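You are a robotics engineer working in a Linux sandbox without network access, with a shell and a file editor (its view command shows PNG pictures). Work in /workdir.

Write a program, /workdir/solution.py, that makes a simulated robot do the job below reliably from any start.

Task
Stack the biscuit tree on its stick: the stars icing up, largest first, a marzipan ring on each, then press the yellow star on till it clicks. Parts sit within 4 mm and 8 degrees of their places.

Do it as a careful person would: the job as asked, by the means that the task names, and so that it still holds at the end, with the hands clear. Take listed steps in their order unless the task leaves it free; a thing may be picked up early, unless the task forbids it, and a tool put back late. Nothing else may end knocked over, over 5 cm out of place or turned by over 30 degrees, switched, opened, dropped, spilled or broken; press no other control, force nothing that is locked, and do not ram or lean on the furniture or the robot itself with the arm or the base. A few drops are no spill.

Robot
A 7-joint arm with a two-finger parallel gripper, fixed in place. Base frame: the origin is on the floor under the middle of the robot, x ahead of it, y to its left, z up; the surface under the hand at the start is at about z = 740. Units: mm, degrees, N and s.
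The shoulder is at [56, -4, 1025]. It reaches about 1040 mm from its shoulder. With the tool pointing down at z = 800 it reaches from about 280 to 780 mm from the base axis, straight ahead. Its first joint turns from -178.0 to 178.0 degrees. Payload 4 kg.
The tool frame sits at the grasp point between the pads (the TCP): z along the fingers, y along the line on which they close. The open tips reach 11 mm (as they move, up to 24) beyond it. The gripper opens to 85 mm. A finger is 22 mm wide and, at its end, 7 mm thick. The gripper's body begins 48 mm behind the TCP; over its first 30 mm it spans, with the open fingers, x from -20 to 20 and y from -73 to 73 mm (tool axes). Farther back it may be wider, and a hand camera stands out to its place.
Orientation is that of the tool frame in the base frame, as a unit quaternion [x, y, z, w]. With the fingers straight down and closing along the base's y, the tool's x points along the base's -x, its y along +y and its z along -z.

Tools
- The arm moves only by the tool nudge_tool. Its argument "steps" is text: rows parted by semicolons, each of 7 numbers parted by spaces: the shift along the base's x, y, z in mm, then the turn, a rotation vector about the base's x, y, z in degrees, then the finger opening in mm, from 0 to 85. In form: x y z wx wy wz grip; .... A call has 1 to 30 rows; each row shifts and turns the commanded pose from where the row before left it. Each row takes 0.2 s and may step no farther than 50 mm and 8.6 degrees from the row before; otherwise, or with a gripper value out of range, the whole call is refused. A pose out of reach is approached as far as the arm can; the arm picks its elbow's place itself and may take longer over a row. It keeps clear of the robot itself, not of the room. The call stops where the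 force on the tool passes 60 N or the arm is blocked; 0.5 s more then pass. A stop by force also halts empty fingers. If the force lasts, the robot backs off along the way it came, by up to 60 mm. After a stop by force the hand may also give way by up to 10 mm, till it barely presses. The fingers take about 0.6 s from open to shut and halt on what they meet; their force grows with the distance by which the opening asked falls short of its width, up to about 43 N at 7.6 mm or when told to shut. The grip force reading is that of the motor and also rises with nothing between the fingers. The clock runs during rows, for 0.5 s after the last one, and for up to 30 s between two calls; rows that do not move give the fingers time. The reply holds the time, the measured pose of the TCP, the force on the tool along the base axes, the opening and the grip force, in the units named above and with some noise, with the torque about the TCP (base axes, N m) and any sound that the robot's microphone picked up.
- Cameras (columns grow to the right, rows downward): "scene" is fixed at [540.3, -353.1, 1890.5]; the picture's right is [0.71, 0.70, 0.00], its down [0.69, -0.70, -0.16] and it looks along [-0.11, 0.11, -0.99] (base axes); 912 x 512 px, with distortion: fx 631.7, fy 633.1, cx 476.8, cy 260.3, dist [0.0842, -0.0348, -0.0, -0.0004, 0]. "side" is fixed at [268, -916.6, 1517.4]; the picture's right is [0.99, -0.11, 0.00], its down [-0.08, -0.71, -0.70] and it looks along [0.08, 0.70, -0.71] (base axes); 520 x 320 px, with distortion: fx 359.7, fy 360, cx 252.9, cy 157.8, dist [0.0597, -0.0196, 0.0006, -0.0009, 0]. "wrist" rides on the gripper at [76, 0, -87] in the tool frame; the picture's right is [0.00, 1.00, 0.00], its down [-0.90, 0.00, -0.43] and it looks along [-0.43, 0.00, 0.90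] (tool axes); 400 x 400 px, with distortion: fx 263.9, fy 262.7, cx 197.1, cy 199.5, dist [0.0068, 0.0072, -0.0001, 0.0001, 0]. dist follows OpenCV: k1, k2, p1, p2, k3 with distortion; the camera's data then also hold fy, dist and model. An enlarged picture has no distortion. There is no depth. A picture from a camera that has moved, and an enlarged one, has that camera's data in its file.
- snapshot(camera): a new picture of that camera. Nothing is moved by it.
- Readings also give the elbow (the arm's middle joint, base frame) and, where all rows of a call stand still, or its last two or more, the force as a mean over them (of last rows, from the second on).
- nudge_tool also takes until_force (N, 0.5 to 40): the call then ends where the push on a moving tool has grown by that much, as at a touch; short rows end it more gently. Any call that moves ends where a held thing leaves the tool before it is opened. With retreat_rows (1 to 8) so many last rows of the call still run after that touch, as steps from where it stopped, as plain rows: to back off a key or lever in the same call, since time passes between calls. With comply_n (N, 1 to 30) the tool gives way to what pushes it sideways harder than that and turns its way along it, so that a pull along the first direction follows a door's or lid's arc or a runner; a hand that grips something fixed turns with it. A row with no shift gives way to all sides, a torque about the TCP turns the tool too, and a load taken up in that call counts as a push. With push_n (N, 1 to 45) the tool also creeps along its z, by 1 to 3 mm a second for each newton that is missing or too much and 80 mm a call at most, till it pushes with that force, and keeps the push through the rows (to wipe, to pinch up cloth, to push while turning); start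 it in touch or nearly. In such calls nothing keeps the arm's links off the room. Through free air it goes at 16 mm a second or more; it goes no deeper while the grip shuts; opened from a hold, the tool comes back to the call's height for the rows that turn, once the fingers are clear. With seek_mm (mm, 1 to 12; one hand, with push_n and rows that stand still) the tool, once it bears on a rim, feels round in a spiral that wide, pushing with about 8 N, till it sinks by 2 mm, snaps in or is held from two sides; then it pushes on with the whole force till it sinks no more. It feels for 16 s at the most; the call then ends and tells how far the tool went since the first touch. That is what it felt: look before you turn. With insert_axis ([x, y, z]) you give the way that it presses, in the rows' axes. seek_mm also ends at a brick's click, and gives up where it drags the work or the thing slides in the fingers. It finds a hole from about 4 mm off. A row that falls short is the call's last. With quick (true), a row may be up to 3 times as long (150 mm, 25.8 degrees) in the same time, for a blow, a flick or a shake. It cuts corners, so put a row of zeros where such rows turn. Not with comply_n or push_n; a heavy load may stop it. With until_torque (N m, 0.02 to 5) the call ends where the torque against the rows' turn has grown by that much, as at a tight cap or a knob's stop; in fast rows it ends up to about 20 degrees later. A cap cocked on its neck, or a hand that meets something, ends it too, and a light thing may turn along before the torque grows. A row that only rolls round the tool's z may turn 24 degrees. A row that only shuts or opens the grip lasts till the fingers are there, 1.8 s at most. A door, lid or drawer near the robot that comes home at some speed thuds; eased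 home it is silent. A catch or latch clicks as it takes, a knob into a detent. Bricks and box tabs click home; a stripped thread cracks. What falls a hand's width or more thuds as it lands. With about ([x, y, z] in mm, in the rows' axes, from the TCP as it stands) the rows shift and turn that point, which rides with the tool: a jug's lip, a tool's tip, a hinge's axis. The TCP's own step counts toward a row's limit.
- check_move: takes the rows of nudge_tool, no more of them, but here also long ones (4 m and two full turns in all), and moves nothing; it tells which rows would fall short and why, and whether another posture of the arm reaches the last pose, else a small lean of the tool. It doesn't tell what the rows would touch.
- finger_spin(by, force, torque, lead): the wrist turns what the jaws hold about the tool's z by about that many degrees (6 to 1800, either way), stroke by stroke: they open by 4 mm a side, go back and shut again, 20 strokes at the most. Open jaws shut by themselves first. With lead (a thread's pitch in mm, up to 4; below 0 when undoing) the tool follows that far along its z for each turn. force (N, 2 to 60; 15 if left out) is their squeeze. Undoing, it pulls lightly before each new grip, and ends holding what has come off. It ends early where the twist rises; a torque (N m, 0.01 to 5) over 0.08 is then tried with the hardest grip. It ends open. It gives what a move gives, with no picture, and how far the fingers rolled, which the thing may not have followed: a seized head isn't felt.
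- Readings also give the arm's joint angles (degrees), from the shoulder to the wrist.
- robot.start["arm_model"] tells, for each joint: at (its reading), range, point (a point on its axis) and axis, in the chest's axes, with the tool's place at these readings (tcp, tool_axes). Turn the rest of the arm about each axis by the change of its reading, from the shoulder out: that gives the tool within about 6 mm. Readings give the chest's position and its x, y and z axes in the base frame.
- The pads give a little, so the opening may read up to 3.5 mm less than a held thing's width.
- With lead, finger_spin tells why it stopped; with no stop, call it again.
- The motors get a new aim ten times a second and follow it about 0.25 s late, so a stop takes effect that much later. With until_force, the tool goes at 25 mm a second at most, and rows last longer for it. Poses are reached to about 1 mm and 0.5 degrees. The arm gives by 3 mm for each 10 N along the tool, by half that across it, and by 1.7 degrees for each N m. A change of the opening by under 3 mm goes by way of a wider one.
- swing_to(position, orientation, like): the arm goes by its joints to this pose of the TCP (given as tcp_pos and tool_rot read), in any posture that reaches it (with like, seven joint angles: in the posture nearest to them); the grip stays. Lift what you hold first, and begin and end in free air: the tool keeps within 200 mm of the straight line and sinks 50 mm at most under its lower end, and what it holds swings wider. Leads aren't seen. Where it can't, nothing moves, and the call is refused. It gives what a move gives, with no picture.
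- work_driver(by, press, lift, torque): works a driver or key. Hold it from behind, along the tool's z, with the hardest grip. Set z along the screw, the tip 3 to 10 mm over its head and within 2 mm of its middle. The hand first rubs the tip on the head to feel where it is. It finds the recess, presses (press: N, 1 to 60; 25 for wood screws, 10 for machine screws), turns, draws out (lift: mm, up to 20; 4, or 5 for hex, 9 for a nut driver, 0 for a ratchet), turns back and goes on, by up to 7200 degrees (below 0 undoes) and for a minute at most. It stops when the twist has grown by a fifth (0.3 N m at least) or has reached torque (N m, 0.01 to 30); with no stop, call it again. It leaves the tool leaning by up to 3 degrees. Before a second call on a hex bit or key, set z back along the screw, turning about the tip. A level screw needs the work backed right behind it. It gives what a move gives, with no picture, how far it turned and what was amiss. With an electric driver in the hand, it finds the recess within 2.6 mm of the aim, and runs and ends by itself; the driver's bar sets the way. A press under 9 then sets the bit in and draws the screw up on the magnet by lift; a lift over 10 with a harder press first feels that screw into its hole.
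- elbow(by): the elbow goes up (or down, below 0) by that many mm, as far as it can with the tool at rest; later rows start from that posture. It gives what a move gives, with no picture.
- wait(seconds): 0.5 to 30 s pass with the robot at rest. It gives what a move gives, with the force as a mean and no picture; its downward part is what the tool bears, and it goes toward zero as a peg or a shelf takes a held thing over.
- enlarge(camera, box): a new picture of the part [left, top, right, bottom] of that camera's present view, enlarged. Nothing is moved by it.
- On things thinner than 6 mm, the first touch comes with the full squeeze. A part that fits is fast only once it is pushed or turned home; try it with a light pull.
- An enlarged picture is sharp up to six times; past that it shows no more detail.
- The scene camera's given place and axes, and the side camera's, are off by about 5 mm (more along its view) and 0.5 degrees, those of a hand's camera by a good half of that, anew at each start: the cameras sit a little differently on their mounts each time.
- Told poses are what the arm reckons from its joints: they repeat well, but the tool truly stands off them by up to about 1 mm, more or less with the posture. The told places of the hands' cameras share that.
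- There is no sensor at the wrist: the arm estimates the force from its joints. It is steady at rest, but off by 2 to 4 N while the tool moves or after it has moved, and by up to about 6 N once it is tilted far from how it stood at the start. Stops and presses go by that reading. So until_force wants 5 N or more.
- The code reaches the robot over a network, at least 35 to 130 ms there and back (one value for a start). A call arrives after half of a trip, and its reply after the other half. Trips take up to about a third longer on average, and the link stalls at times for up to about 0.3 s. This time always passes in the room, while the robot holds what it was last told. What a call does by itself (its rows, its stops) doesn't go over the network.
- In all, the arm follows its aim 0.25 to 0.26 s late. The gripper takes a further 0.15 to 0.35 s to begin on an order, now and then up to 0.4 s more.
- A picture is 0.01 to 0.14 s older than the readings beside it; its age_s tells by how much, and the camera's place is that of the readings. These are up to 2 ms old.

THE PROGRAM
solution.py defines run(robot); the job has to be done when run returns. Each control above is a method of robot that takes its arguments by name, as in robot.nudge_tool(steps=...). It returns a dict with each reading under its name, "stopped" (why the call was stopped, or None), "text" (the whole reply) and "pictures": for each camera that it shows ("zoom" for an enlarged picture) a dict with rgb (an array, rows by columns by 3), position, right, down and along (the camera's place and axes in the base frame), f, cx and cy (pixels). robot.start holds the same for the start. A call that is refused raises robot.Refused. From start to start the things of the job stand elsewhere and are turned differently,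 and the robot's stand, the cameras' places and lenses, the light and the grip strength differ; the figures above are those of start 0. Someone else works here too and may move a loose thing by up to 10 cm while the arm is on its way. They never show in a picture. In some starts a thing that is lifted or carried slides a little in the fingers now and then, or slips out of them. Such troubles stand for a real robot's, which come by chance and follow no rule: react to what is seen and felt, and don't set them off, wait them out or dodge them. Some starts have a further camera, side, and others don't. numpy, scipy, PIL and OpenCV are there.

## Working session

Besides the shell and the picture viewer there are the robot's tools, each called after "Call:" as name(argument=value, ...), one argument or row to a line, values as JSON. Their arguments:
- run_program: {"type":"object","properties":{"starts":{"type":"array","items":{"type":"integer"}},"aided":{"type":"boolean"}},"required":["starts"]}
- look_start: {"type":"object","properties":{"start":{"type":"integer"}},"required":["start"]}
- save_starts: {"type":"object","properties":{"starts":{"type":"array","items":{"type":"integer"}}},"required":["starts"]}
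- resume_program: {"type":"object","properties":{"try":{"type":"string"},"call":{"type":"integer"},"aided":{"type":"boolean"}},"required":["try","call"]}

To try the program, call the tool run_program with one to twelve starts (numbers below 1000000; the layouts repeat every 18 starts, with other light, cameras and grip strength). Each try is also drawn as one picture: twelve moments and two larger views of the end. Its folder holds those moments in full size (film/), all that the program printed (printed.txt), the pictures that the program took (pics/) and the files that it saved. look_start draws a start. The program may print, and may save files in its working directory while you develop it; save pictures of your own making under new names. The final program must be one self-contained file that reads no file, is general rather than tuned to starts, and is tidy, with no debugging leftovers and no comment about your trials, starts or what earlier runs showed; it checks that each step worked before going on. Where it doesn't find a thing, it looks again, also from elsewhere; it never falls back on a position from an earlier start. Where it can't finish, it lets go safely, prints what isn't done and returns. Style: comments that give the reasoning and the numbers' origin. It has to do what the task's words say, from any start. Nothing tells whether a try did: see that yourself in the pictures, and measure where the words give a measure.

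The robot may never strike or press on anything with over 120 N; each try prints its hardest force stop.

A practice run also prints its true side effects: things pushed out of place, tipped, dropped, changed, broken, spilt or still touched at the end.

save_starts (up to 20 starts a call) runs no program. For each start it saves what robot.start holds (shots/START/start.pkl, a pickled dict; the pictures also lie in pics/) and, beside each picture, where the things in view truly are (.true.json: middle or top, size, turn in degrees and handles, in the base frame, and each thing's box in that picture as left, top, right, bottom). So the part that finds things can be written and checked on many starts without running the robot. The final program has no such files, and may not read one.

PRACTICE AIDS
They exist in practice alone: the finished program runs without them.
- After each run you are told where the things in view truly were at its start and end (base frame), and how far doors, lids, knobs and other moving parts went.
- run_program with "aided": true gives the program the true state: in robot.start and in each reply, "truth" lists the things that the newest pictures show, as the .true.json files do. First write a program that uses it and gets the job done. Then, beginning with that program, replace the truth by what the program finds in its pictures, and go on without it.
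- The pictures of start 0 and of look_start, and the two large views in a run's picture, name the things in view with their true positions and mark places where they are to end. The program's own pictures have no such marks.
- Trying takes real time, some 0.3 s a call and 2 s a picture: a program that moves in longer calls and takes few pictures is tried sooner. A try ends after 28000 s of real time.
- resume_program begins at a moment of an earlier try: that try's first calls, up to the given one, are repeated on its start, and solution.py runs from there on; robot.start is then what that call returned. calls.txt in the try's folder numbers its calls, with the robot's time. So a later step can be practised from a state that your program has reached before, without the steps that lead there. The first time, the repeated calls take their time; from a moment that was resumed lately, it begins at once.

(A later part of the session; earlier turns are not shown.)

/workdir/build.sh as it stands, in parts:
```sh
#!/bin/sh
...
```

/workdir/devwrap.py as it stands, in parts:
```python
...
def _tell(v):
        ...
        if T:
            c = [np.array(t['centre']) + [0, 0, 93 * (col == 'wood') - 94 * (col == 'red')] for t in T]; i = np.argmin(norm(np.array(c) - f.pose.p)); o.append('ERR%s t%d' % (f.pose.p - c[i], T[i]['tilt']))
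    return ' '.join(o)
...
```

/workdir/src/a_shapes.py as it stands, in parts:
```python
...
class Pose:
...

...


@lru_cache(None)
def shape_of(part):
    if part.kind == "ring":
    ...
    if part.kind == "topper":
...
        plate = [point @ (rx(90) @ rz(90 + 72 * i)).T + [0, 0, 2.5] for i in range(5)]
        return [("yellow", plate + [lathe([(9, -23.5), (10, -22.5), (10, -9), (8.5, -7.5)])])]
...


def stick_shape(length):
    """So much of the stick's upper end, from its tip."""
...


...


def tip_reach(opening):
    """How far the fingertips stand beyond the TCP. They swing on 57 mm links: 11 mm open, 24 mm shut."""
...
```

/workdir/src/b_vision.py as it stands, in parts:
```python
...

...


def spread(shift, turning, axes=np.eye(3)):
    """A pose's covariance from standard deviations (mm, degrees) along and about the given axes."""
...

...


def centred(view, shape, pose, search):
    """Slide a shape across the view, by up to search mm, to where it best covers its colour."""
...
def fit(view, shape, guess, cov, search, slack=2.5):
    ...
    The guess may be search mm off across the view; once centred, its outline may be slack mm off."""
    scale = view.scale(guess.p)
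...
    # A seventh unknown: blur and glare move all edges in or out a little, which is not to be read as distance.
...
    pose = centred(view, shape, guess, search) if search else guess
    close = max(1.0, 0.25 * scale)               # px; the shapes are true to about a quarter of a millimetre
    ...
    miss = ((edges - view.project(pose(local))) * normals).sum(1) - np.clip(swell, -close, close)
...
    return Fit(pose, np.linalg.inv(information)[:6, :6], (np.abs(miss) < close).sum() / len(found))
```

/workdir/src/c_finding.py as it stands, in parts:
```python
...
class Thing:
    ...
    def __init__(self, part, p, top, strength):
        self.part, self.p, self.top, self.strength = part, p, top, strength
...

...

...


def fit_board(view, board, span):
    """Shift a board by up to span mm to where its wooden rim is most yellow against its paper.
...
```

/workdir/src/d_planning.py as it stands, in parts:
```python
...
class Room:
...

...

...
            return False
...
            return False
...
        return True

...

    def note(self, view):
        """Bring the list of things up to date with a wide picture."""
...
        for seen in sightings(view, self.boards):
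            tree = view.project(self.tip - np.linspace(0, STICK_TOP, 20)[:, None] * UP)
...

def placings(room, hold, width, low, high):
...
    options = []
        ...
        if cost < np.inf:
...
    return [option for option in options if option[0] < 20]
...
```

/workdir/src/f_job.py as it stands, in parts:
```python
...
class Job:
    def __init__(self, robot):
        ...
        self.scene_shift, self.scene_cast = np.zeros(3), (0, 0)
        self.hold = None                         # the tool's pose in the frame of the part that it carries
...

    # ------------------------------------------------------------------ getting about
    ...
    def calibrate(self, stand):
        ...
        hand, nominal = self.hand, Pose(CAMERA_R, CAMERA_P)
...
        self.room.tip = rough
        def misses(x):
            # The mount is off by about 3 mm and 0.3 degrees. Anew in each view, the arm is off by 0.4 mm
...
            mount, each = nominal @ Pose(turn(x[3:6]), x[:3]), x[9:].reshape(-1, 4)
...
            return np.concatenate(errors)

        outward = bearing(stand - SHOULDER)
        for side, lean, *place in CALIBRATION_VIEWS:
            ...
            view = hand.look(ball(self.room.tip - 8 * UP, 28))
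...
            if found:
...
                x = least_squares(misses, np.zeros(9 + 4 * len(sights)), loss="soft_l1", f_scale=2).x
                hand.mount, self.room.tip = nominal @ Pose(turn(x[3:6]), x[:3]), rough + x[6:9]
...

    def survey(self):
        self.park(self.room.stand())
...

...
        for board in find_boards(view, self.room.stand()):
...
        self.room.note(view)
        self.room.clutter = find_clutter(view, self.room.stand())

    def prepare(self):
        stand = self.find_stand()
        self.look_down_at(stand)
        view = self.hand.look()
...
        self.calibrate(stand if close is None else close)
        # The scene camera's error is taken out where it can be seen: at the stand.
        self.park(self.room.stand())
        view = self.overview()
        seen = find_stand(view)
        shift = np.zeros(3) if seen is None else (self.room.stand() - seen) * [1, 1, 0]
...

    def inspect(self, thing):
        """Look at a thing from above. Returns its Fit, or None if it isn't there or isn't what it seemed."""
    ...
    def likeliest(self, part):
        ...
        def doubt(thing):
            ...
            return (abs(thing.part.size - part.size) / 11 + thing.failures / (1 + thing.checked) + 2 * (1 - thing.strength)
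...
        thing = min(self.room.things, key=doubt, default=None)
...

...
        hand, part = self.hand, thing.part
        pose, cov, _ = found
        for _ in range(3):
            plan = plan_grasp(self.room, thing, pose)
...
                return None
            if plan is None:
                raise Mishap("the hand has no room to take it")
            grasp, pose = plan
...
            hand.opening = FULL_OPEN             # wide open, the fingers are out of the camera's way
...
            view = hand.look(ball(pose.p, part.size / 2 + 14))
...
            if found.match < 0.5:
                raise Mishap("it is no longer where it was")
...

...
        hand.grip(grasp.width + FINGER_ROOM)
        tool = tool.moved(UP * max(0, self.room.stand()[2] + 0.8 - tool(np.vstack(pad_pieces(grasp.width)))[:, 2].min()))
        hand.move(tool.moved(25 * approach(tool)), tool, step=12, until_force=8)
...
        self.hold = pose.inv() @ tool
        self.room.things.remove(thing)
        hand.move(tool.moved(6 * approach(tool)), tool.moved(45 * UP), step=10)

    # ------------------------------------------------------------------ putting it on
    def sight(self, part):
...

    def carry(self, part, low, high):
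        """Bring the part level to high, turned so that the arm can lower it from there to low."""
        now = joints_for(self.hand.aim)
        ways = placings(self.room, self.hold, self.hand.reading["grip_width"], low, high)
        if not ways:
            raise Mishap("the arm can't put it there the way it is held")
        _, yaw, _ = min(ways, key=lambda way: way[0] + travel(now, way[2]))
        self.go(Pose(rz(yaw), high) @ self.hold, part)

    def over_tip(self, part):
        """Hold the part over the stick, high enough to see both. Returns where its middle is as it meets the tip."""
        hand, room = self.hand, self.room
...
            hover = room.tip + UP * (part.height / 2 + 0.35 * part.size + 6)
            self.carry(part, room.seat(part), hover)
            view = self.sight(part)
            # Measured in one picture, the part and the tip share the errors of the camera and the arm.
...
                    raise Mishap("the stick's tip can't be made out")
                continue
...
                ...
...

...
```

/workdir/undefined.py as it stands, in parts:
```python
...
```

View /workdir/v/a.jpg

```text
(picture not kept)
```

```bash
cd /workdir && cat > ed.py <<'E'
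def sub(f,a,b):
    import glob
    f=glob.glob(f'/workdir/src/{f}_*.py')[0]; s=open(f).read(); assert s.count(a)==1,(f,s.count(a),a[:70]); open(f,'w').write(s.replace(a,b))
def between(f,a,z,b):
    import glob
    f=glob.glob(f'/workdir/src/{f}_*.py')[0]; s=open(f).read(); assert s.count(a)==1,(f,s.count(a),a[:70]); i=s.index(a); j=s.index(z,i) if z else len(s); open(f,'w').write(s[:i]+b+s[j:])
E
cat > e1.py <<'E'
from ed import *
between('a','    (nx, ny), (tx, ty) = star_flank(part.size)','def tip_reach','''    notch, tip = star_flank(part.size)
    biscuit = np.vstack([star_point(notch - [0.1, 0.05], tip - [0.2, 0], -3.8, 4.0),
                         star_point(notch - [1.3, 0.75], tip - [1.3, 0.7], -4.9, 5.1)])      # its edges are bevelled
    icing = star_point(notch - [2.1, 1.2], tip - [4.7, 1.2], 5.0)                            # it leaves a border free
    return [(colour, [point @ rz(60 * i).T for i in range(6)]) for colour, point in (("green", icing), ("baked", biscuit))]


def stick_shape(length):
    """So much of the stick's upper end, from its tip."""
    return [("wood", [lathe([(STICK_RADIUS, -length), (STICK_RADIUS, -2.4), (2.2, 0)], 48)])]


BASE_SHAPE = [("red", [lathe([(BASE_RADIUS, 1), (BASE_RADIUS, BASE_HEIGHT - 2), (BASE_RADIUS - 2, BASE_HEIGHT)], 48)])]


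''')
sub('a','@lru_cache(None)\ndef shape_of','''def star_point(notch, tip, *levels):
    return prism([(0, 0), notch, tip, (tip[0], -tip[1]), (notch[0], -notch[1])], *levels)


@lru_cache(None)
def shape_of''')
sub('a','point = prism([(0, 0), (8.7, 6.3), (21, 1.8), (21, -1.8), (8.7, -6.3)], -4.5, 4.5)','point = star_point((8.7, 6.3), (21, 1.8), -TOPPER_PLATE / 2, TOPPER_PLATE / 2)')
sub('b','''                "paper": lambda: ramp(-np.hypot(a, b), -0.24, -0.12),
                "unred": lambda: 1 - self.colour("red"),
''','')
between('b','    scale = view.scale(guess.p)\n    # A seventh','    pose = centred','''    scale = view.scale(guess.p)
    # Distance is read from size, which is true to about 1 %: so much of a move along the ray is not believed.
    ray = np.r_[guess.p - view.camera.p, 0, 0, 0]
    unsure = np.outer(ray, ray) * 0.01 ** 2
    # A seventh unknown: blur and glare move all edges in or out a little, which is not to be read as distance.
    prior, swell = np.linalg.inv(block_diag(cov + unsure, (0.4 + 0.04 * scale) ** 2)), 0.0
''')
sub('b','''    return Fit(pose, np.linalg.inv(information)[:6, :6], (np''','''    pose = pose.moved(-(unsure @ prior[:6, :6] @ (drift + step)[:6])[:3])
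    return Fit(pose, np.linalg.inv(information)[:6, :6], (np''')
sub('b','def spread(shift','''def off_outline(uv, pixels):
    """How far pixels lie outside the convex outline of the points uv."""
    hull = uv[cv2.convexHull(uv.astype(np.float32), returnPoints=False)[:, 0]]
    normals = unit((np.roll(hull, -1, 0) - hull)[:, ::-1] * [1, -1])
    return (pixels @ normals.T - (hull * normals).sum(1)).max(1)


def spread(shift''')
# ---- room
sub('d','    def note(self, view):','''    def hide_before(self, view, thing):
        """Blank out of a slanting view what stands between the camera and a thing."""
        for x, y, radius, top in self.posts(thing):
            if (view.camera.p - thing.p)[:2] @ unit([x, y] - thing.p[:2]) > thing.part.size / 2 and top > thing.p[2] \\
                    and norm([x, y] - thing.p[:2]) > radius:
                view.hide([lathe([(radius, thing.p[2] - thing.part.height / 2), (radius, top)], 12) + [x, y, 0]])
        for board in self.boards:
            nearer = thing.p + unit(view.camera.p - thing.p)
            if thing.part.size / 4 < off_boards([board], nearer) < off_boards([board], thing.p) \\
                    and (thing.part.kind != "star" or thing.top < COUNTER + BOARD[2]):
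                view.hide([board(block(*np.outer(BOARD[:2] / 2 + 1.5, (1, -1)), 0, BOARD[2]))])

    def follow_stand(self, view):
        """The stand is loose too. Returns whether a wide picture shows that it has been moved."""
        grid = level_grid(self.stand() + BASE_HEIGHT * UP, 180, 4)
        beyond = norm((grid - self.tip)[..., :2]) > BASE_RADIUS + 6
        if top_down(view, view.colour("red"), grid)[beyond].sum() * 16 < 200:
            return False
        found = fit(view, BASE_SHAPE, Pose(p=self.stand()), spread([60, 60, 0.5], 0.1), 110, slack=8)
        shift = (found.pose.p - self.stand()) * [1, 1, 0]
        shown = view.shows(view.project(found.pose(BASE_SHAPE[0][1][0]))).mean()
        if found.match * shown < 0.35 or norm(shift) < 10:
            return False
        self.tip = self.tip + shift
        return True

    def free_places(self, near):
        """Places on the counter or a board, among the parts and within easy reach, the roomiest first."""
        grid = level_grid(self.stand(), 300, 20).reshape(-1, 3)
        posts, edge = self.posts(None), off_boards(self.boards, grid)
        room = np.minimum((norm(grid[:, None, :2] - posts[:, :2]) - posts[:, 2]).min(1), np.abs(edge))
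        # Only what lies between the stand and the boards is sure to be counter.
        known = np.vstack([self.stand() + lathe([(160, 0)], 8)]
                          + [board(block(*np.outer(BOARD[:2] / 2, (1, -1)), 0)) for board in self.boards])
        score = np.minimum(np.minimum(room, -off_outline(known[:, :2], grid[:, :2])), 110)
        score -= np.abs(norm(grid[:, :2]) - 580) / 6 + norm(grid - near) / 20
        return (grid + np.outer(edge < 0, BOARD[2] * UP))[np.argsort(-score)]

    def note(self, view):''')
sub('d','''picture."""
        for seen in sightings''','''picture."""
        self.follow_stand(view)
        for seen in sightings''')
sub('d','''def placings(room, hold, width, low, high):
    """The ways to lower a part, held level, from high to low: (cost, yaw, joint angles at the top)."""''','''def placings(room, hold, width, low, high):
    """The ways to lower a part from high to low: (cost, yaw, joint angles at the top)."""''')
sub('d','''            options.append((cost + room.risk(tools[0], width + FINGER_ROOM, tree=False), yaw, joints_for(tools[1])))''','''            cost += room.risk(tools[0], min(width + FINGER_ROOM, FULL_OPEN), tree=norm((low - room.tip)[:2]) > 20)
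            options.append((cost, yaw, joints_for(tools[1])))''')
sub('c','self.checked, self.failures = False, 0','self.checked, self.awkward, self.failures = False, False, 0')
# ---- job
between('f','            # The mount is off by about 3 mm','        outward = bearing(stand','''            # The mount is off by about 3 mm and 0.3 degrees. Anew in each view, the arm is off by 0.4 mm
            # and the outline is swollen by half a pixel.
            mount, each = nominal @ Pose(turn(x[3:6]), x[:3]), x[9:].reshape(-1, 4)
            errors = [x[:3] / 3, x[3:6] / 0.35, x[6:9] / [15, 15, 1], (each / [0.4, 0.4, 0.4, 0.5]).ravel()]
            for (view, edges), own in zip(sights, each):
                uv = view.project(stick[0][1][0] + rough + x[6:9] + own[:3], view.tool @ mount)
                errors.append((off_outline(uv, edges) - own[3]) * np.sqrt(30 / len(edges)))
            return np.concatenate(errors)

''')
sub('f','rough, sights = stand + STICK_TOP * UP, []','rough, stick, sights = stand + STICK_TOP * UP, stick_shape(45), []')
between('f','            # Beside the wooden rim of a board','                x = least_squares','''            found, edges = find_tip(view, self.room.tip, spread(5, 0.4), 45)
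            if found:
                sights.append((view, edges))
''')
sub('c','def fit_board(','''def find_tip(view, tip, cov, length):
    """The stick's tip, within 14 mm of where it is thought to be, and the pixels of its outline; or None twice."""
    stick, best = stick_shape(length), (0.5, None, None)
    # Beside the wooden rim of a board it is hard to find by colour, so it is also tried where it should be.
    for search in (0, 14):
        found = fit(view, stick, Pose(p=tip), cov, search, slack=3.5)
        points, _, edges, ok = find_edges(view, stick, found.pose, 3)
        below = -found.pose.inv()(points)[:, 2]
        if found.match > best[0] and ok[below < 3].sum() > max(2, (below < 3).sum() / 2):
            best = found.match + 0.03, found, edges[ok & (below < length - 1)]
    return best[1:]


def fit_board(''')
between('f','    def survey(self):','    def inspect','''    def survey(self):
        self.park(self.room.stand())
        self.take_stock(self.overview())

    def take_stock(self, view):
        for board in find_boards(view, self.room.stand()):
            if all(norm(board.p - known.p) > 15 for known in self.room.boards):
                self.room.boards = [known for known in self.room.boards if norm(board.p - known.p) > 150] + [board]
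        self.room.note(view)
        self.room.clutter = find_clutter(view, self.room.stand())

    def prepare(self):
        stand = self.find_stand()
        self.look_down_at(stand)
        view = self.hand.look()
        self.hand.cast = np.add(self.hand.cast, view.grey_cast(stand))
        close = find_stand(view)
        self.calibrate(stand if close is None else close)
        # The scene camera's error is taken out where it can be seen: at the stand.
        self.park(self.room.stand())
        view = self.overview()
        seen = find_stand(view)
        shift = np.zeros(3) if seen is None else (self.room.stand() - seen) * [1, 1, 0]
        if norm(shift) > 40:
            raise Mishap("the stand was moved while it was measured")
        self.scene_cast, self.scene_shift = view.grey_cast(self.room.stand()), shift
        self.take_stock(self.overview())

''')
sub('f','''                    + norm(thing.p - self.room.tip) / 1000)''','''                    + 0.7 * thing.awkward + norm(thing.p - self.room.tip) / 1000)''')
between('f','    def take(self, thing, found):','    # ------------------------------------------------------------------ putting it on','''    def reach_for(self, thing, found):
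        """Plan a grasp, go over it and measure the part again from there. Returns the Grasp and the part's pose."""
        hand, part = self.hand, thing.part
        pose, cov, _ = found
        for _ in range(3):
            plan = plan_grasp(self.room, thing, pose)
            if part == RING and not thing.awkward and (plan is None or plan[0].cost > 20):
                thing.awkward = True             # it gets easier as its neighbours go and the tree grows
                return None
            if plan is None:
                raise Mishap("the hand has no room to take it")
            grasp, pose = plan
            planned = pose @ grasp.hold
            hand.opening = FULL_OPEN             # wide open, the fingers are out of the camera's way
            self.go(planned.moved(100 * UP))
            hand.move(planned.moved(45 * UP))
            view = hand.look(ball(pose.p, part.size / 2 + 14))
            self.room.hide_before(view, thing)
            found = best_of(fit(view, shape_of(part), pose, cov, search) for search in (0, 10))
            if found.match < 0.5:
                raise Mishap("it is no longer where it was")
            pose = self.settled(part, found, view)[0]
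            change = planned.inv() @ pose @ grasp.hold
            if norm(change.p) < 5 and norm(turn_of(change.R)) < 4:
                return grasp, pose
        raise Mishap("it doesn't lie still")

    def take(self, thing, grasp, pose):
        hand, tool = self.hand, pose @ grasp.hold
        hand.grip(grasp.width + FINGER_ROOM)
        tool = tool.moved(UP * max(0, self.room.stand()[2] + 0.8 - tool(np.vstack(pad_pieces(grasp.width)))[:, 2].min()))
        hand.move(tool.moved(25 * approach(tool)), tool, step=12, until_force=8)
        self.squeeze(thing.part, grasp.width)
        self.hold = pose.inv() @ tool
        self.room.things.remove(thing)
        hand.move(tool.moved(6 * approach(tool)), tool.moved(45 * UP), step=10)

''')
sub('b','def centred(','''def best_of(fits):
    return max(fits, key=lambda found: found.match)


def centred(''')
between('f','    def carry(self, part, low, high):',None,'''    def carry(self, part, low, high):
        """Bring the part level to high, turned so that the arm can lower it from there to low."""
        now = joints_for(self.hand.aim)
        ways = placings(self.room, self.hold, self.hand.reading["grip_width"], low, high)
        if not ways:
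            raise Mishap("the arm can't put it there the way it is held")
        _, yaw, _ = min(ways, key=lambda way: way[0] + travel(now, way[2]))
        self.go(Pose(rz(yaw), high) @ self.hold, part)

    def over_tip(self, part):
        """Hold the part over the stick, high enough to see both. Returns where its middle is as it meets the tip."""
        hand, room = self.hand, self.room
        room.follow_stand(self.overview())
        for _ in range(5):
            if not can_seat(room, part, self.hold, hand.reading["grip_width"]):
                raise Mishap("it is held so that it can't go down the stick")
            hover = room.tip + UP * (part.height / 2 + 0.35 * part.size + 6)
            self.carry(part, room.seat(part), hover)
            view = self.sight(part)
            # Measured in one picture, the part and the tip share the errors of the camera and the arm.
            tip, _ = find_tip(view, room.tip, spread([1.5, 1.5, 0.6], 0.1), min(40, room.bare()))
            if tip is None or norm(tip.pose.p - room.tip) > 2.5:
                tip, _ = find_tip(view, room.tip, spread([10, 10, 0.3], 0.1), min(40, room.bare()))
            if tip is None:
                if not room.follow_stand(hand.look()) and not room.follow_stand(self.overview()):
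                    raise Mishap("the stick's tip can't be made out")
                continue
            room.tip = np.r_[tip.pose.p[:2], room.tip[2]]
            if norm(turn_of(self.level_hold(hover).R @ hand.aim.R.T)) < 8 and norm((room.tip - hover)[:2]) < 4:
                return tip.pose.p + UP * part.height / 2
        raise Mishap("it doesn't keep still over the stick")

    def enter(self, part):
        """Put the part's hole over the stick's tip. Returns where the stick's axis is."""
        hand = self.hand
        # What the camera judges worst is distance, so after a miss the aim is tried nearer and farther.
        for farther in (0, 0, -2, 2):
            start = self.over_tip(part) + farther * unit((hand.aim @ hand.mount).R[:, 2] * [1, 1, 0])
            before = self.hold
            hand.move(self.level_hold(start + 8 * UP), step=12)
            # 5 mm down, the hole is past the tip's cone. A miss shows as a stop, or as the part pushed up in the fingers.
            entered = hand.through([self.level_hold(start - 5 * UP)], step=4, until_force=7)
            self.sight(part)
            if entered and (before @ self.hold.inv()).p[2] < 2.5:
                return start[:2]
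            hand.move(hand.aim.moved(20 * UP), step=8)
        raise Mishap("it doesn't go on the stick")

    def thread(self, part):
        hand, axis = self.hand, self.enter(part)
        for _ in range(4):
            seat = self.room.seat(part)[2] + 1 + overhang(part, self.hold, hand.reading["grip_width"])
            if hand.through([self.level_hold([*axis, seat])], until_force=8) or (hand.aim @ self.hold.inv()).p[2] < seat + 3:
                return self.let_go()
            self.sight(part)
        raise Mishap("it jams on the stick")

    def press_on(self):
        hand, axis = self.hand, self.enter(TOPPER)
        home = self.level_hold([*axis, self.room.seat(TOPPER)[2]])
        # The arm gives, so each millimetre that it is sent too deep adds 1.5 to 3 N.
        for depth in (0, 4, 8, 12):
            hand.through([home.moved(-depth * UP)], step=3)
            self.clicked = "snap" in hand.reading["text"] or "click" in hand.reading["text"]
            if self.clicked:
                hand.through([home.moved(-5 * UP)], step=3)
                hand.through([Pose(home.R, [*home.p[:2], hand.measured().p[2]])], step=3)
                return self.let_go()
        raise Mishap("it didn't click")

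    def let_go(self):
        self.hand.grip(self.hand.reading["grip_width"] + FINGER_ROOM)
        self.hold = None
        self.hand.through([self.hand.aim.moved(30 * approach(self.hand.aim))], step=10)

    def sees_seated(self, part):
        """Whether the camera, from where it is, sees the part on its seat: within 4 mm and 8 degrees, right way up."""
        seat = self.room.seat(part)
        view = self.hand.look(ball(seat, part.size / 2 + 12))
        if part != TOPPER:
            view.hide([self.room.tip + stick_shape(self.room.bare() - part.height)[0][1][0] * [1.3, 1.3, 1]])
        yaws = {"ring": [0], "star": range(0, 60, 10), "topper": range(0, 180, 20)}[part.kind]
        best = best_of(fit(view, shape_of(part), Pose(rz(yaw), seat), spread([1.5, 1.5, 2], [2, 2, 10]), 0) for yaw in yaws)
        return best.match > 0.55 and norm(best.pose.p - seat) < 4 and angle_between(best.pose.R[:, 2], UP) < 8

    def is_seated(self, part):
        """Look at the part's seat from up to two sides, measuring first where the stick now stands."""
        hand, room, tried = self.hand, self.room, []
        hand.opening = FULL_OPEN
        for _ in range(2):
            room.follow_stand(self.overview())
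            goals = {side: looking_at((room.seat(part) + room.tip) / 2, leaning(side, 20), 200 + room.bare() / 2)
                     for side in range(0, 360, 20) if all(abs(wrap(side - other)) > 70 for other in tried)}
            tried.append(min(goals, key=lambda side: strain(goals[side]) + room.risk(goals[side], FULL_OPEN)
                             + travel(joints_for(hand.aim), joints_for(goals[side]))))
            self.go(goals[tried[-1]])
            if part != TOPPER:
                tip, _ = find_tip(hand.look(ball(room.tip, 32)), room.tip, spread([8, 8, 0.3], 0.1),
                                  min(40, room.bare() - part.height))
                room.tip = np.r_[tip.pose.p[:2], room.tip[2]] if tip else room.tip
            if self.sees_seated(part):
                return True
        return False

    # ------------------------------------------------------------------ when something goes wrong
    def set_down(self, part):
        """Lay the held part on a free place, as nearly level as the hand can bring it."""
        hand, room, width = self.hand, self.room, self.hand.reading["grip_width"]
        middle = (hand.aim @ self.hold.inv()).p
        if norm((middle - room.tip)[:2]) < part.size / 2:
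            hand.move(hand.aim.moved(UP * max(0, room.tip[2] + part.height + 15 - middle[2])), step=8)
        steeper = unit(np.cross(self.hold.R[:, 2], -UP))
        for tilt in range(0, 70, 10):
            R = turn(steeper * tilt)
            hold = Pose(R) @ self.hold
            height = 0.5 - min(lowest(part, Pose(R)), hold(np.vstack(pad_pieces(width)))[:, 2].min())
            for place in room.free_places(middle)[:40:8]:
                low = place + height * UP
                ways = placings(room, hold, width, low, low + 50 * UP)
                if ways:
                    _, yaw, _ = min(ways, key=lambda way: way[0] + travel(joints_for(hand.aim), way[2]))
                    tool = Pose(rz(yaw), low) @ hold
                    self.go(tool.moved(50 * UP), part)
                    hand.through([tool], until_force=7)
                    room.things.append(Thing(part, low, low[2] + height, 1.0))
                    room.things[-1].awkward = True
                    return self.let_go()
        raise Mishap("there is no place to lay it down")

    def free_hand(self, part):
        """Get the hand empty and clear of things. Returns whether a part that it carried is unaccounted for."""
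        for _ in range(3):
            if self.hold is None or not self.hand.holds():
                break
            try:
                self.set_down(part)
                return False
            except Mishap as mishap:
                print(f"laying it down: {mishap}")
        lost = self.hold is not None
        self.let_go()
        return lost

    # ------------------------------------------------------------------ the whole
    def add(self, part):
        """One try at putting the next part on. Returns whether it is seen to be on."""
        thing, found = self.find(part)
        try:
            plan = self.reach_for(thing, found)
            if plan is None:
                return False
            self.take(thing, *plan)
            self.press_on() if part == TOPPER else self.thread(part)
            if self.sees_seated(part):
                return True
        except Mishap as mishap:
            print(f"{name_of(self.room.stacked)}: {mishap}")
            thing.failures += 1
            if not self.free_hand(part):
                return False
        # A part that left the fingers over the stick has slid to its seat. Otherwise it lies somewhere new.
        if self.is_seated(part) and (part != TOPPER or self.clicked):
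            return True
        self.survey()
        return False

    def build(self):
        for tries_left in (2, 1, 0):
            try:
                self.prepare()
                break
            except Mishap:
                if not tries_left:
                    raise
        for part in TREE:
            if not any(self.add(part) for _ in range(12)):
                raise Mishap("every try failed")
            self.room.stacked += 1


def name_of(index):
    part = TREE[index]
    return {"star": f"the {part.size:.0f} mm star", "ring": f"ring {index // 2 + 1}", "topper": "the yellow star"}[part.kind]


def run(robot):
    job = Job(robot)
    try:
        job.build()
        print("The tree is stacked, and the yellow star has clicked on.")
    except (Mishap, robot.Refused) as reason:
        job.free_hand(TREE[job.room.stacked])
        print(f"Not on the tree: {', '.join(map(name_of, range(job.room.stacked, len(TREE))))}. Stopped because {reason}.")
    job.rise()
''')
sub('f',"in the frame of the part that it carries\n","in the frame of the part that it carries\n        self.clicked = False\n")
E
python3 e1.py && sed -i "s/for _n in ('inspect', 'take', 'sight', 'over_tip')/for _n in ('inspect', 'reach_for', 'take', 'sight', 'over_tip')/; s/_trace('is_seated'/_trace('sees_seated'/; s/_trace('survey'/_trace('take_stock'/; s/('recover', 'set_down', 'turn_over', 'push_down')/('free_hand', 'set_down', 'add')/; s/wood='tree', baked='star')/wood='tree', baked='star', red='tree')/; s/93 \* (col == 'wood')/93 * (col == 'wood') - 94 * (col == 'red')/" devwrap.py && ./build.sh dev
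cat > t17.py <<'E'
# replay the fits of a run with the present shapes, mount optionally replaced
from dev import *
L=load(sys.argv[1]); m=Pose(CAMERA_R,CAMERA_P)@Pose(turn([-.04,-.12,-.03]),[1.38,1.17,1.86])
for e in L:
  for col in ('green','cream'):
    fs=[x for x in e['fits'] if x[0][0][0]==col]
    if not fs or 'sight' in e['name']: continue
    f=max(fs,key=lambda x:x[-1]); v=view_of(e); old=v.camera; v.camera=v.tool@m
    part=RING if col=='cream' else nearest_star(2*max(p[:,0].max() for p in f[0][1][1]))
    g=v.camera@old.inv()@Pose(*f[5]); r=fit(v,shape_of(part),g,spread(20,[2,2,5]),0); p=r.pose
    t=min(e['truth'],key=lambda t:norm(np.array(t['centre'])-p.p)); ray=unit(p.p-v.camera.p); d=p.p-t['centre']
    print(e['name'],part.size,'m%.2f>%.2f'%(f[-1],r.match),'along %.1f'%(d@ray),(d-ray*(d@ray)).round(1),end=' | ' if 'seated' not in e['name'] else '\n')
E
python3 t17.py '010*'
```

```text
1608 /workdir/solution.py
15_inspect_0 108 m0.97>1.00 along 1.1 [0.8 1.5 0. ] | 16_take_0 108 m0.04>0.05 along 2.5 [-18.4  37.6  -3.9] | 19_inspect_0 108 m0.99>1.00 along 0.6 [0.7 1.9 0. ] | 20_take_0 108 m0.75>1.00 along 1.3 [-0.   0.9  0.3] | 23_is_seated_0 108 m0.80>0.93 along 1.3 [ 0.1 -0.1  0. ]
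25_inspect_1 24.0 m1.00>1.00 along -3.3 [0.7 0.2 0. ] | 26_take_1 24.0 m0.98>0.98 along -1.6 [ 0.3 -0.2 -0.2] | 29_is_seated_1 24.0 m0.89>0.90 along -1.1 [ 0.5 -0.1  0. ]
31_inspect_2 98 m0.77>0.82 along 2.1 [0.5 1.2 0. ] | 32_take_2 98 m0.70>0.90 along 2.2 [ 0.6 -0.1  0.4] | 35_is_seated_2 98 m0.74>0.94 along 1.4 [0.3 0.1 0.3]
37_inspect_3 24.0 m1.00>1.00 along -3.3 [1.5 0.9 0. ] | 38_take_3 24.0 m0.97>0.98 along -1.1 [ 1.2  0.4 -0.2] | 41_is_seated_3 24.0 m0.81>0.83 along -1.0 [ 0.7  0.1 -0.4]
43_inspect_4 88 m0.93>0.98 along 1.2 [ 1.   1.9 -0. ] | 44_take_4 88 m0.74>0.98 along 1.2 [ 1.2 -0.1  0.8] | 47_is_seated_4 88 m0.71>0.92 along 1.9 [ 0.4 -0.1  0.2]
49_inspect_5 24.0 m1.00>1.00 along -3.1 [ 0.4  1.3 -0. ] | 50_take_5 24.0 m0.65>0.64 along -1.2 [-0.2  0.5 -0.3] | 53_is_seated_5 24.0 m0.90>0.89 along -0.7 [ 0.6  0.2 -0.5]
55_inspect_6 78 m0.86>0.91 along 1.2 [0.6 0.8 0. ] | 56_take_6 78 m0.60>0.93 along 1.4 [ 0.4  0.4 -0.3] | 59_is_seated_6 78 m0.63>0.84 along 1.0 [ 0.4  0.6 -1. ]
61_inspect_7 24.0 m1.00>1.00 along -1.7 [0.7 1.8 0. ] | 62_take_7 24.0 m0.99>0.99 along -1.1 [ 0.4  0.3 -0.3] | 65_is_seated_7 24.0 m0.84>0.85 along -2.1 [ 0.9 -0.2 -0.1]
67_inspect_8 68 m0.82>0.90 along 1.1 [ 1.   2.3 -0. ] | 68_take_8 68 m0.60>0.89 along 1.1 [ 0.6  0.9 -1.3] | 71_is_seated_8 68 m0.58>0.84 along 0.8 [ 0.6  0.  -0.3]
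73_inspect_9 24.0 m1.00>1.00 along -3.1 [-0.   1.4  0. ] | 74_take_9 24.0 m0.19>0.49 along -4.3 [-3.   3.6  5.6] | 76_inspect_9 24.0 m1.00>1.00 along -3.0 [-0.3  1.6  0. ] | 77_take_9 24.0 m0.94>0.94 along -1.1 [0.3 0.6 0.5] | 80_is_seated_9 24.0 m0.89>0.89 along -0.7 [0.7 0.5 0.9]
82_inspect_10 58 m0.82>0.88 along 1.8 [0.  1.1 0. ] | 84_inspect_10 58 m0.84>0.88 along 1.2 [-0.4  0.7  0. ] | 86_inspect_10 48 m0.78>0.80 along 1.5 [0.1 1.6 0. ] | 88_inspect_10 58 m0.79>0.87 along 2.3 [0.3 0.7 0. ] | 
```

```bash
cd /workdir && python3 -c "
from ed import *
sub('a','(11, -6), (11.95, -5), (11.95, 5), (11, 6)','(11.2, -6), (12.05, -5.1), (12.05, 5.1), (11.2, 6)')" && ./build.sh dev
cat > show.sh <<'E'
#!/bin/sh
# show.sh RUN : the unusual events of a run
for f in /workdir/runs/$1/dev.txt; do echo "== $f"; grep -E 'MISHAP|REFUSED|!!|False|Traceback|Error|  File|set_down|free_hand| calibrate ' $f | cut -c1-${2:-210}; done
E
chmod +x show.sh
```

```text
1608 /workdir/solution.py
```

Call:
run_program(
  starts=[12,1,2,3],
  aided=true,
)

```text
start 12: the program ran to its end; ended at 722 s after 425 calls; force stops 0; side effects: none; picture: runs/011_start12/film.png
truly, at the start (base frame, mm): tree stand middle [542.0, -258.0, 834.0], turned -134.0 degrees; star biscuit middle [677.0, -348.0, 745.0], turned -129.0 degrees; marzipan ring middle [682.0, -127.0, 764.0], turned 129.0 degrees; star biscuit middle [314.0, -405.0, 763.0], turned -113.0 degrees; marzipan ring middle [355.0, -154.0, 746.0], turned 75.0 degrees; star biscuit middle [516.0, -503.0, 745.0], turned -94.0 degrees; marzipan ring middle [647.0, 119.0, 746.0], turned 82.0 degrees; star biscuit middle [752.0, -202.0, 763.0], turned -93.0 degrees; marzipan ring middle [561.0, -113.0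, 746.0], turned -12.0 degrees; star biscuit middle [377.0, -553.0, 763.0], turned 67.0 degrees; marzipan ring middle [253.0, -258.0, 746.0], turned -167.0 degrees; star biscuit middle [748.0, 92.0, 745.0], turned 131.0 degrees; marzipan ring middle [486.0, -102.0, 746.0], turned -48.0 degrees; star biscuit middle [846.0, 13.0, 745.0], turned -76.0 degrees; marzipan ring middle [177.0, -330.0, 746.0], turned 164.0 degrees; sugar star middle [500.0, -141.0, 763.0], turned 52.0 degrees
truly, at the end (base frame, mm): tree stand middle [542.0, -257.0, 834.0], turned -134.0 degrees; star biscuit middle [543.0, -257.0, 765.0], turned -91.0 degrees; marzipan ring middle [543.0, -257.0, 841.0], turned 108.0 degrees; star biscuit middle [543.0, -257.0, 787.0], turned -91.0 degrees; marzipan ring middle [542.0, -258.0, 776.0], turned 17.0 degrees; star biscuit middle [543.0, -257.0, 809.0], turned -92.0 degrees; marzipan ring middle [541.0, -257.0, 885.0], turned 8.0 degrees; star biscuit middle [542.0, -256.0, 830.0], turned -121.0 degrees; marzipan ring middle [543.0, -257.0, 819.0], turned 3.0 degrees; star biscuit middle [543.0, -257.0, 852.0], turned 105.0 degrees; marzipan ring middle [542.0, -257.0, 863.0], turned -70.0 degrees; star biscuit middle [542.0, -258.0, 874.0], turned 135.0 degrees; marzipan ring middle [543.0, -257.0, 798.0], turned -74.0 degrees; star biscuit middle [542.0, -257.0, 896.0], turned -75.0 degrees; marzipan ring middle [542.0, -257.0, 907.0], turned -95.0 degrees; sugar star middle [542.0, -257.0, 939.0], turned 60.0 degrees
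the 108 mm star: it can't be made out in the fingers
the 98 mm star: it can't be made out in the fingers
The tree is stacked, and the yellow star has clicked on.
stacked 15 real 553 cpu 54

start 1: the program ran to its end; ended at 614 s after 327 calls; force stops 0; side effects: tree star3 broken; picture: runs/011_start1/film.png
truly, at the start (base frame, mm): tree stand middle [593.0, -301.0, 834.0], turned 47.0 degrees; star biscuit middle [776.0, -356.0, 745.0], turned 24.0 degrees; marzipan ring middle [722.0, 33.0, 746.0], turned 5.0 degrees; star biscuit middle [307.0, -520.0, 745.0], turned -49.0 degrees; marzipan ring middle [714.0, -231.0, 764.0], turned -81.0 degrees; star biscuit middle [573.0, -486.0, 760.0], turned -111.0 degrees; marzipan ring middle [478.0, -259.0, 746.0], turned 175.0 degrees; star biscuit middle [841.0, -113.0, 763.0], turned 140.0 degrees; marzipan ring middle [520.0, -218.0, 746.0], turned -92.0 degrees; star biscuit middle [364.0, -320.0, 763.0], turned 134.0 degrees; marzipan ring middle [259.0, -441.0, 746.0], turned 72.0 degrees; star biscuit middle [824.0, 28.0, 745.0], turned 2.0 degrees; marzipan ring middle [418.0, -171.0, 746.0], turned -101.0 degrees; star biscuit middle [863.0, -222.0, 745.0], turned 155.0 degrees; marzipan ring middle [392.0, -581.0, 746.0], turned -68.0 degrees; sugar star middle [433.0, -226.0, 763.0], turned 45.0 degrees
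truly, at the end (base frame, mm): tree stand middle [594.0, -300.0, 834.0], turned 47.0 degrees; star biscuit middle [595.0, -300.0, 765.0], turned -1.0 degrees; marzipan ring middle [722.0, 33.0, 746.0], turned 5.0 degrees; star biscuit middle [593.0, -300.0, 787.0], turned -3.0 degrees; marzipan ring middle [594.0, -300.0, 776.0], turned -91.0 degrees; star biscuit middle [593.0, -301.0, 809.0], turned -128.0 degrees; marzipan ring middle [593.0, -300.0, 798.0], turned 134.0 degrees; star biscuit middle [248.0, 12267.0, -59996.0], turned 133.0 degrees; marzipan ring middle [593.0, -300.0, 820.0], turned -119.0 degrees; star biscuit middle [364.0, -320.0, 763.0], turned 134.0 degrees; marzipan ring middle [259.0, -441.0, 746.0], turned 72.0 degrees; star biscuit middle [824.0, 28.0, 745.0], turned 2.0 degrees; marzipan ring middle [418.0, -171.0, 746.0], turned -101.0 degrees; star biscuit middle [863.0, -222.0, 745.0], turned 155.0 degrees; marzipan ring middle [392.0, -581.0, 746.0], turned -68.0 degrees; sugar star middle [433.0, -226.0, 763.0], turned 45.0 degrees
the 98 mm star: a move was cut short (stopped in row 8: the held thing left the tool; the commanded pose is now the measured one)
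the 98 mm star: a move was cut short (stopped in row 3: the held thing left the tool; the commanded pose is now the measured one)
the 88 mm star: the fingers didn't close on it properly
the 88 mm star: it is held so that it can't go down the stick
the 78 mm star: it slipped out of the fingers
Not on the tree: the 78 mm star, ring 4, the 68 mm star, ring 5, the 58 mm star, ring 6, the 48 mm star, ring 7, the yellow star. Stopped because it is nowhere to be seen.
stacked 6 real 419 cpu 58

start 2: the program ran to its end; ended at 931 s after 521 calls; force stops 0; side effects: none; picture: runs/011_start2/film.png
truly, at the start (base frame, mm): tree stand middle [610.0, -116.0, 834.0], turned -129.0 degrees; star biscuit middle [802.0, -183.0, 745.0], turned 92.0 degrees; marzipan ring middle [821.0, 20.0, 764.0], turned 115.0 degrees; star biscuit middle [379.0, -416.0, 763.0], turned 47.0 degrees; marzipan ring middle [488.0, -6.0, 746.0], turned 19.0 degrees; star biscuit middle [580.0, -495.0, 756.0], turned -66.0 degrees; marzipan ring middle [534.0, 59.0, 746.0], turned -48.0 degrees; star biscuit middle [899.0, 82.0, 762.0], turned -58.0 degrees; marzipan ring middle [454.0, -164.0, 746.0], turned -9.0 degrees; star biscuit middle [420.0, -519.0, 761.0], turned -66.0 degrees; marzipan ring middle [511.0, -301.0, 764.0], turned 117.0 degrees; star biscuit middle [893.0, -55.0, 763.0], turned -89.0 degrees; marzipan ring middle [470.0, -79.0, 746.0], turned 164.0 degrees; star biscuit middle [768.0, -24.0, 763.0], turned -77.0 degrees; marzipan ring middle [341.0, -268.0, 764.0], turned -119.0 degrees; sugar star middle [220.0, -257.0, 763.0], turned 118.0 degrees
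truly, at the end (base frame, mm): tree stand middle [610.0, -116.0, 834.0], turned -129.0 degrees; star biscuit middle [610.0, -116.0, 765.0], turned 136.0 degrees; marzipan ring middle [609.0, -117.0, 863.0], turned 132.0 degrees; star biscuit middle [609.0, -116.0, 787.0], turned 75.0 degrees; marzipan ring middle [609.0, -116.0, 798.0], turned 25.0 degrees; star biscuit middle [609.0, -117.0, 809.0], turned 17.0 degrees; marzipan ring middle [609.0, -116.0, 907.0], turned -58.0 degrees; star biscuit middle [609.0, -117.0, 830.0], turned -43.0 degrees; marzipan ring middle [609.0, -117.0, 776.0], turned -23.0 degrees; star biscuit middle [609.0, -116.0, 852.0], turned 0.0 degrees; marzipan ring middle [609.0, -116.0, 885.0], turned 145.0 degrees; star biscuit middle [609.0, -117.0, 874.0], turned -30.0 degrees; marzipan ring middle [609.0, -116.0, 819.0], turned -163.0 degrees; star biscuit middle [609.0, -116.0, 896.0], turned -105.0 degrees; marzipan ring middle [609.0, -117.0, 841.0], turned -54.0 degrees; sugar star middle [609.0, -116.0, 940.0], turned 75.0 degrees
the 98 mm star: it can't be made out in the fingers
the 78 mm star: the fingers didn't close on it properly
ring 4: it is no longer where it was
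ring 4: the stick's tip can't be made out
the 58 mm star: the stick's tip can't be made out
the 48 mm star: it is no longer where it was
The tree is stacked, and the yellow star has clicked on.
stacked 15 real 731 cpu 69

start 3: the program ran to its end; ended at 185 s after 99 calls; force stops 0; side effects: none; picture: runs/011_start3/film.png
truly, at the start (base frame, mm): tree stand middle [625.0, -100.0, 834.0], turned -126.0 degrees; star biscuit middle [779.0, -10.0, 763.0], turned -134.0 degrees; marzipan ring middle [647.0, 197.0, 746.0], turned -90.0 degrees; star biscuit middle [512.0, 7.0, 745.0], turned 142.0 degrees; marzipan ring middle [466.0, -88.0, 746.0], turned 140.0 degrees; star biscuit middle [473.0, -296.0, 763.0], turned 144.0 degrees; marzipan ring middle [730.0, 204.0, 764.0], turned -55.0 degrees; star biscuit middle [846.0, 174.0, 755.0], turned -48.0 degrees; marzipan ring middle [672.0, -224.0, 746.0], turned 103.0 degrees; star biscuit middle [302.0, -338.0, 763.0], turned -148.0 degrees; marzipan ring middle [242.0, -182.0, 746.0], turned -38.0 degrees; star biscuit middle [684.0, 98.0, 763.0], turned -145.0 degrees; marzipan ring middle [345.0, -252.0, 764.0], turned 73.0 degrees; star biscuit middle [868.0, -103.0, 745.0], turned 77.0 degrees; marzipan ring middle [426.0, -377.0, 764.0], turned 36.0 degrees; sugar star middle [608.0, -342.0, 763.0], turned -146.0 degrees
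truly, at the end (base frame, mm): tree stand middle [625.0, -100.0, 834.0], turned -126.0 degrees; star biscuit middle [617.0, -81.0, 807.0], turned -173.0 degrees; marzipan ring middle [647.0, 197.0, 746.0], turned -90.0 degrees; star biscuit middle [512.0, 7.0, 745.0], turned 142.0 degrees; marzipan ring middle [466.0, -88.0, 746.0], turned 140.0 degrees; star biscuit middle [473.0, -296.0, 763.0], turned 144.0 degrees; marzipan ring middle [730.0, 204.0, 764.0], turned -55.0 degrees; star biscuit middle [846.0, 174.0, 755.0], turned -48.0 degrees; marzipan ring middle [672.0, -224.0, 746.0], turned 103.0 degrees; star biscuit middle [302.0, -338.0, 763.0], turned -148.0 degrees; marzipan ring middle [242.0, -182.0, 746.0], turned -38.0 degrees; star biscuit middle [684.0, 98.0, 763.0], turned -145.0 degrees; marzipan ring middle [345.0, -252.0, 764.0], turned 73.0 degrees; star biscuit middle [868.0, -103.0, 745.0], turned 77.0 degrees; marzipan ring middle [426.0, -377.0, 764.0], turned 36.0 degrees; sugar star middle [608.0, -342.0, 763.0], turned -146.0 degrees
Not on the tree: the 108 mm star, ring 1, the 98 mm star, ring 2, the 88 mm star, ring 3, the 78 mm star, ring 4, the 68 mm star, ring 5, the 58 mm star, ring 6, the 48 mm star, ring 7, the yellow star. Stopped because it is nowhere to be seen.
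stacked 0 real 131 cpu 27
```

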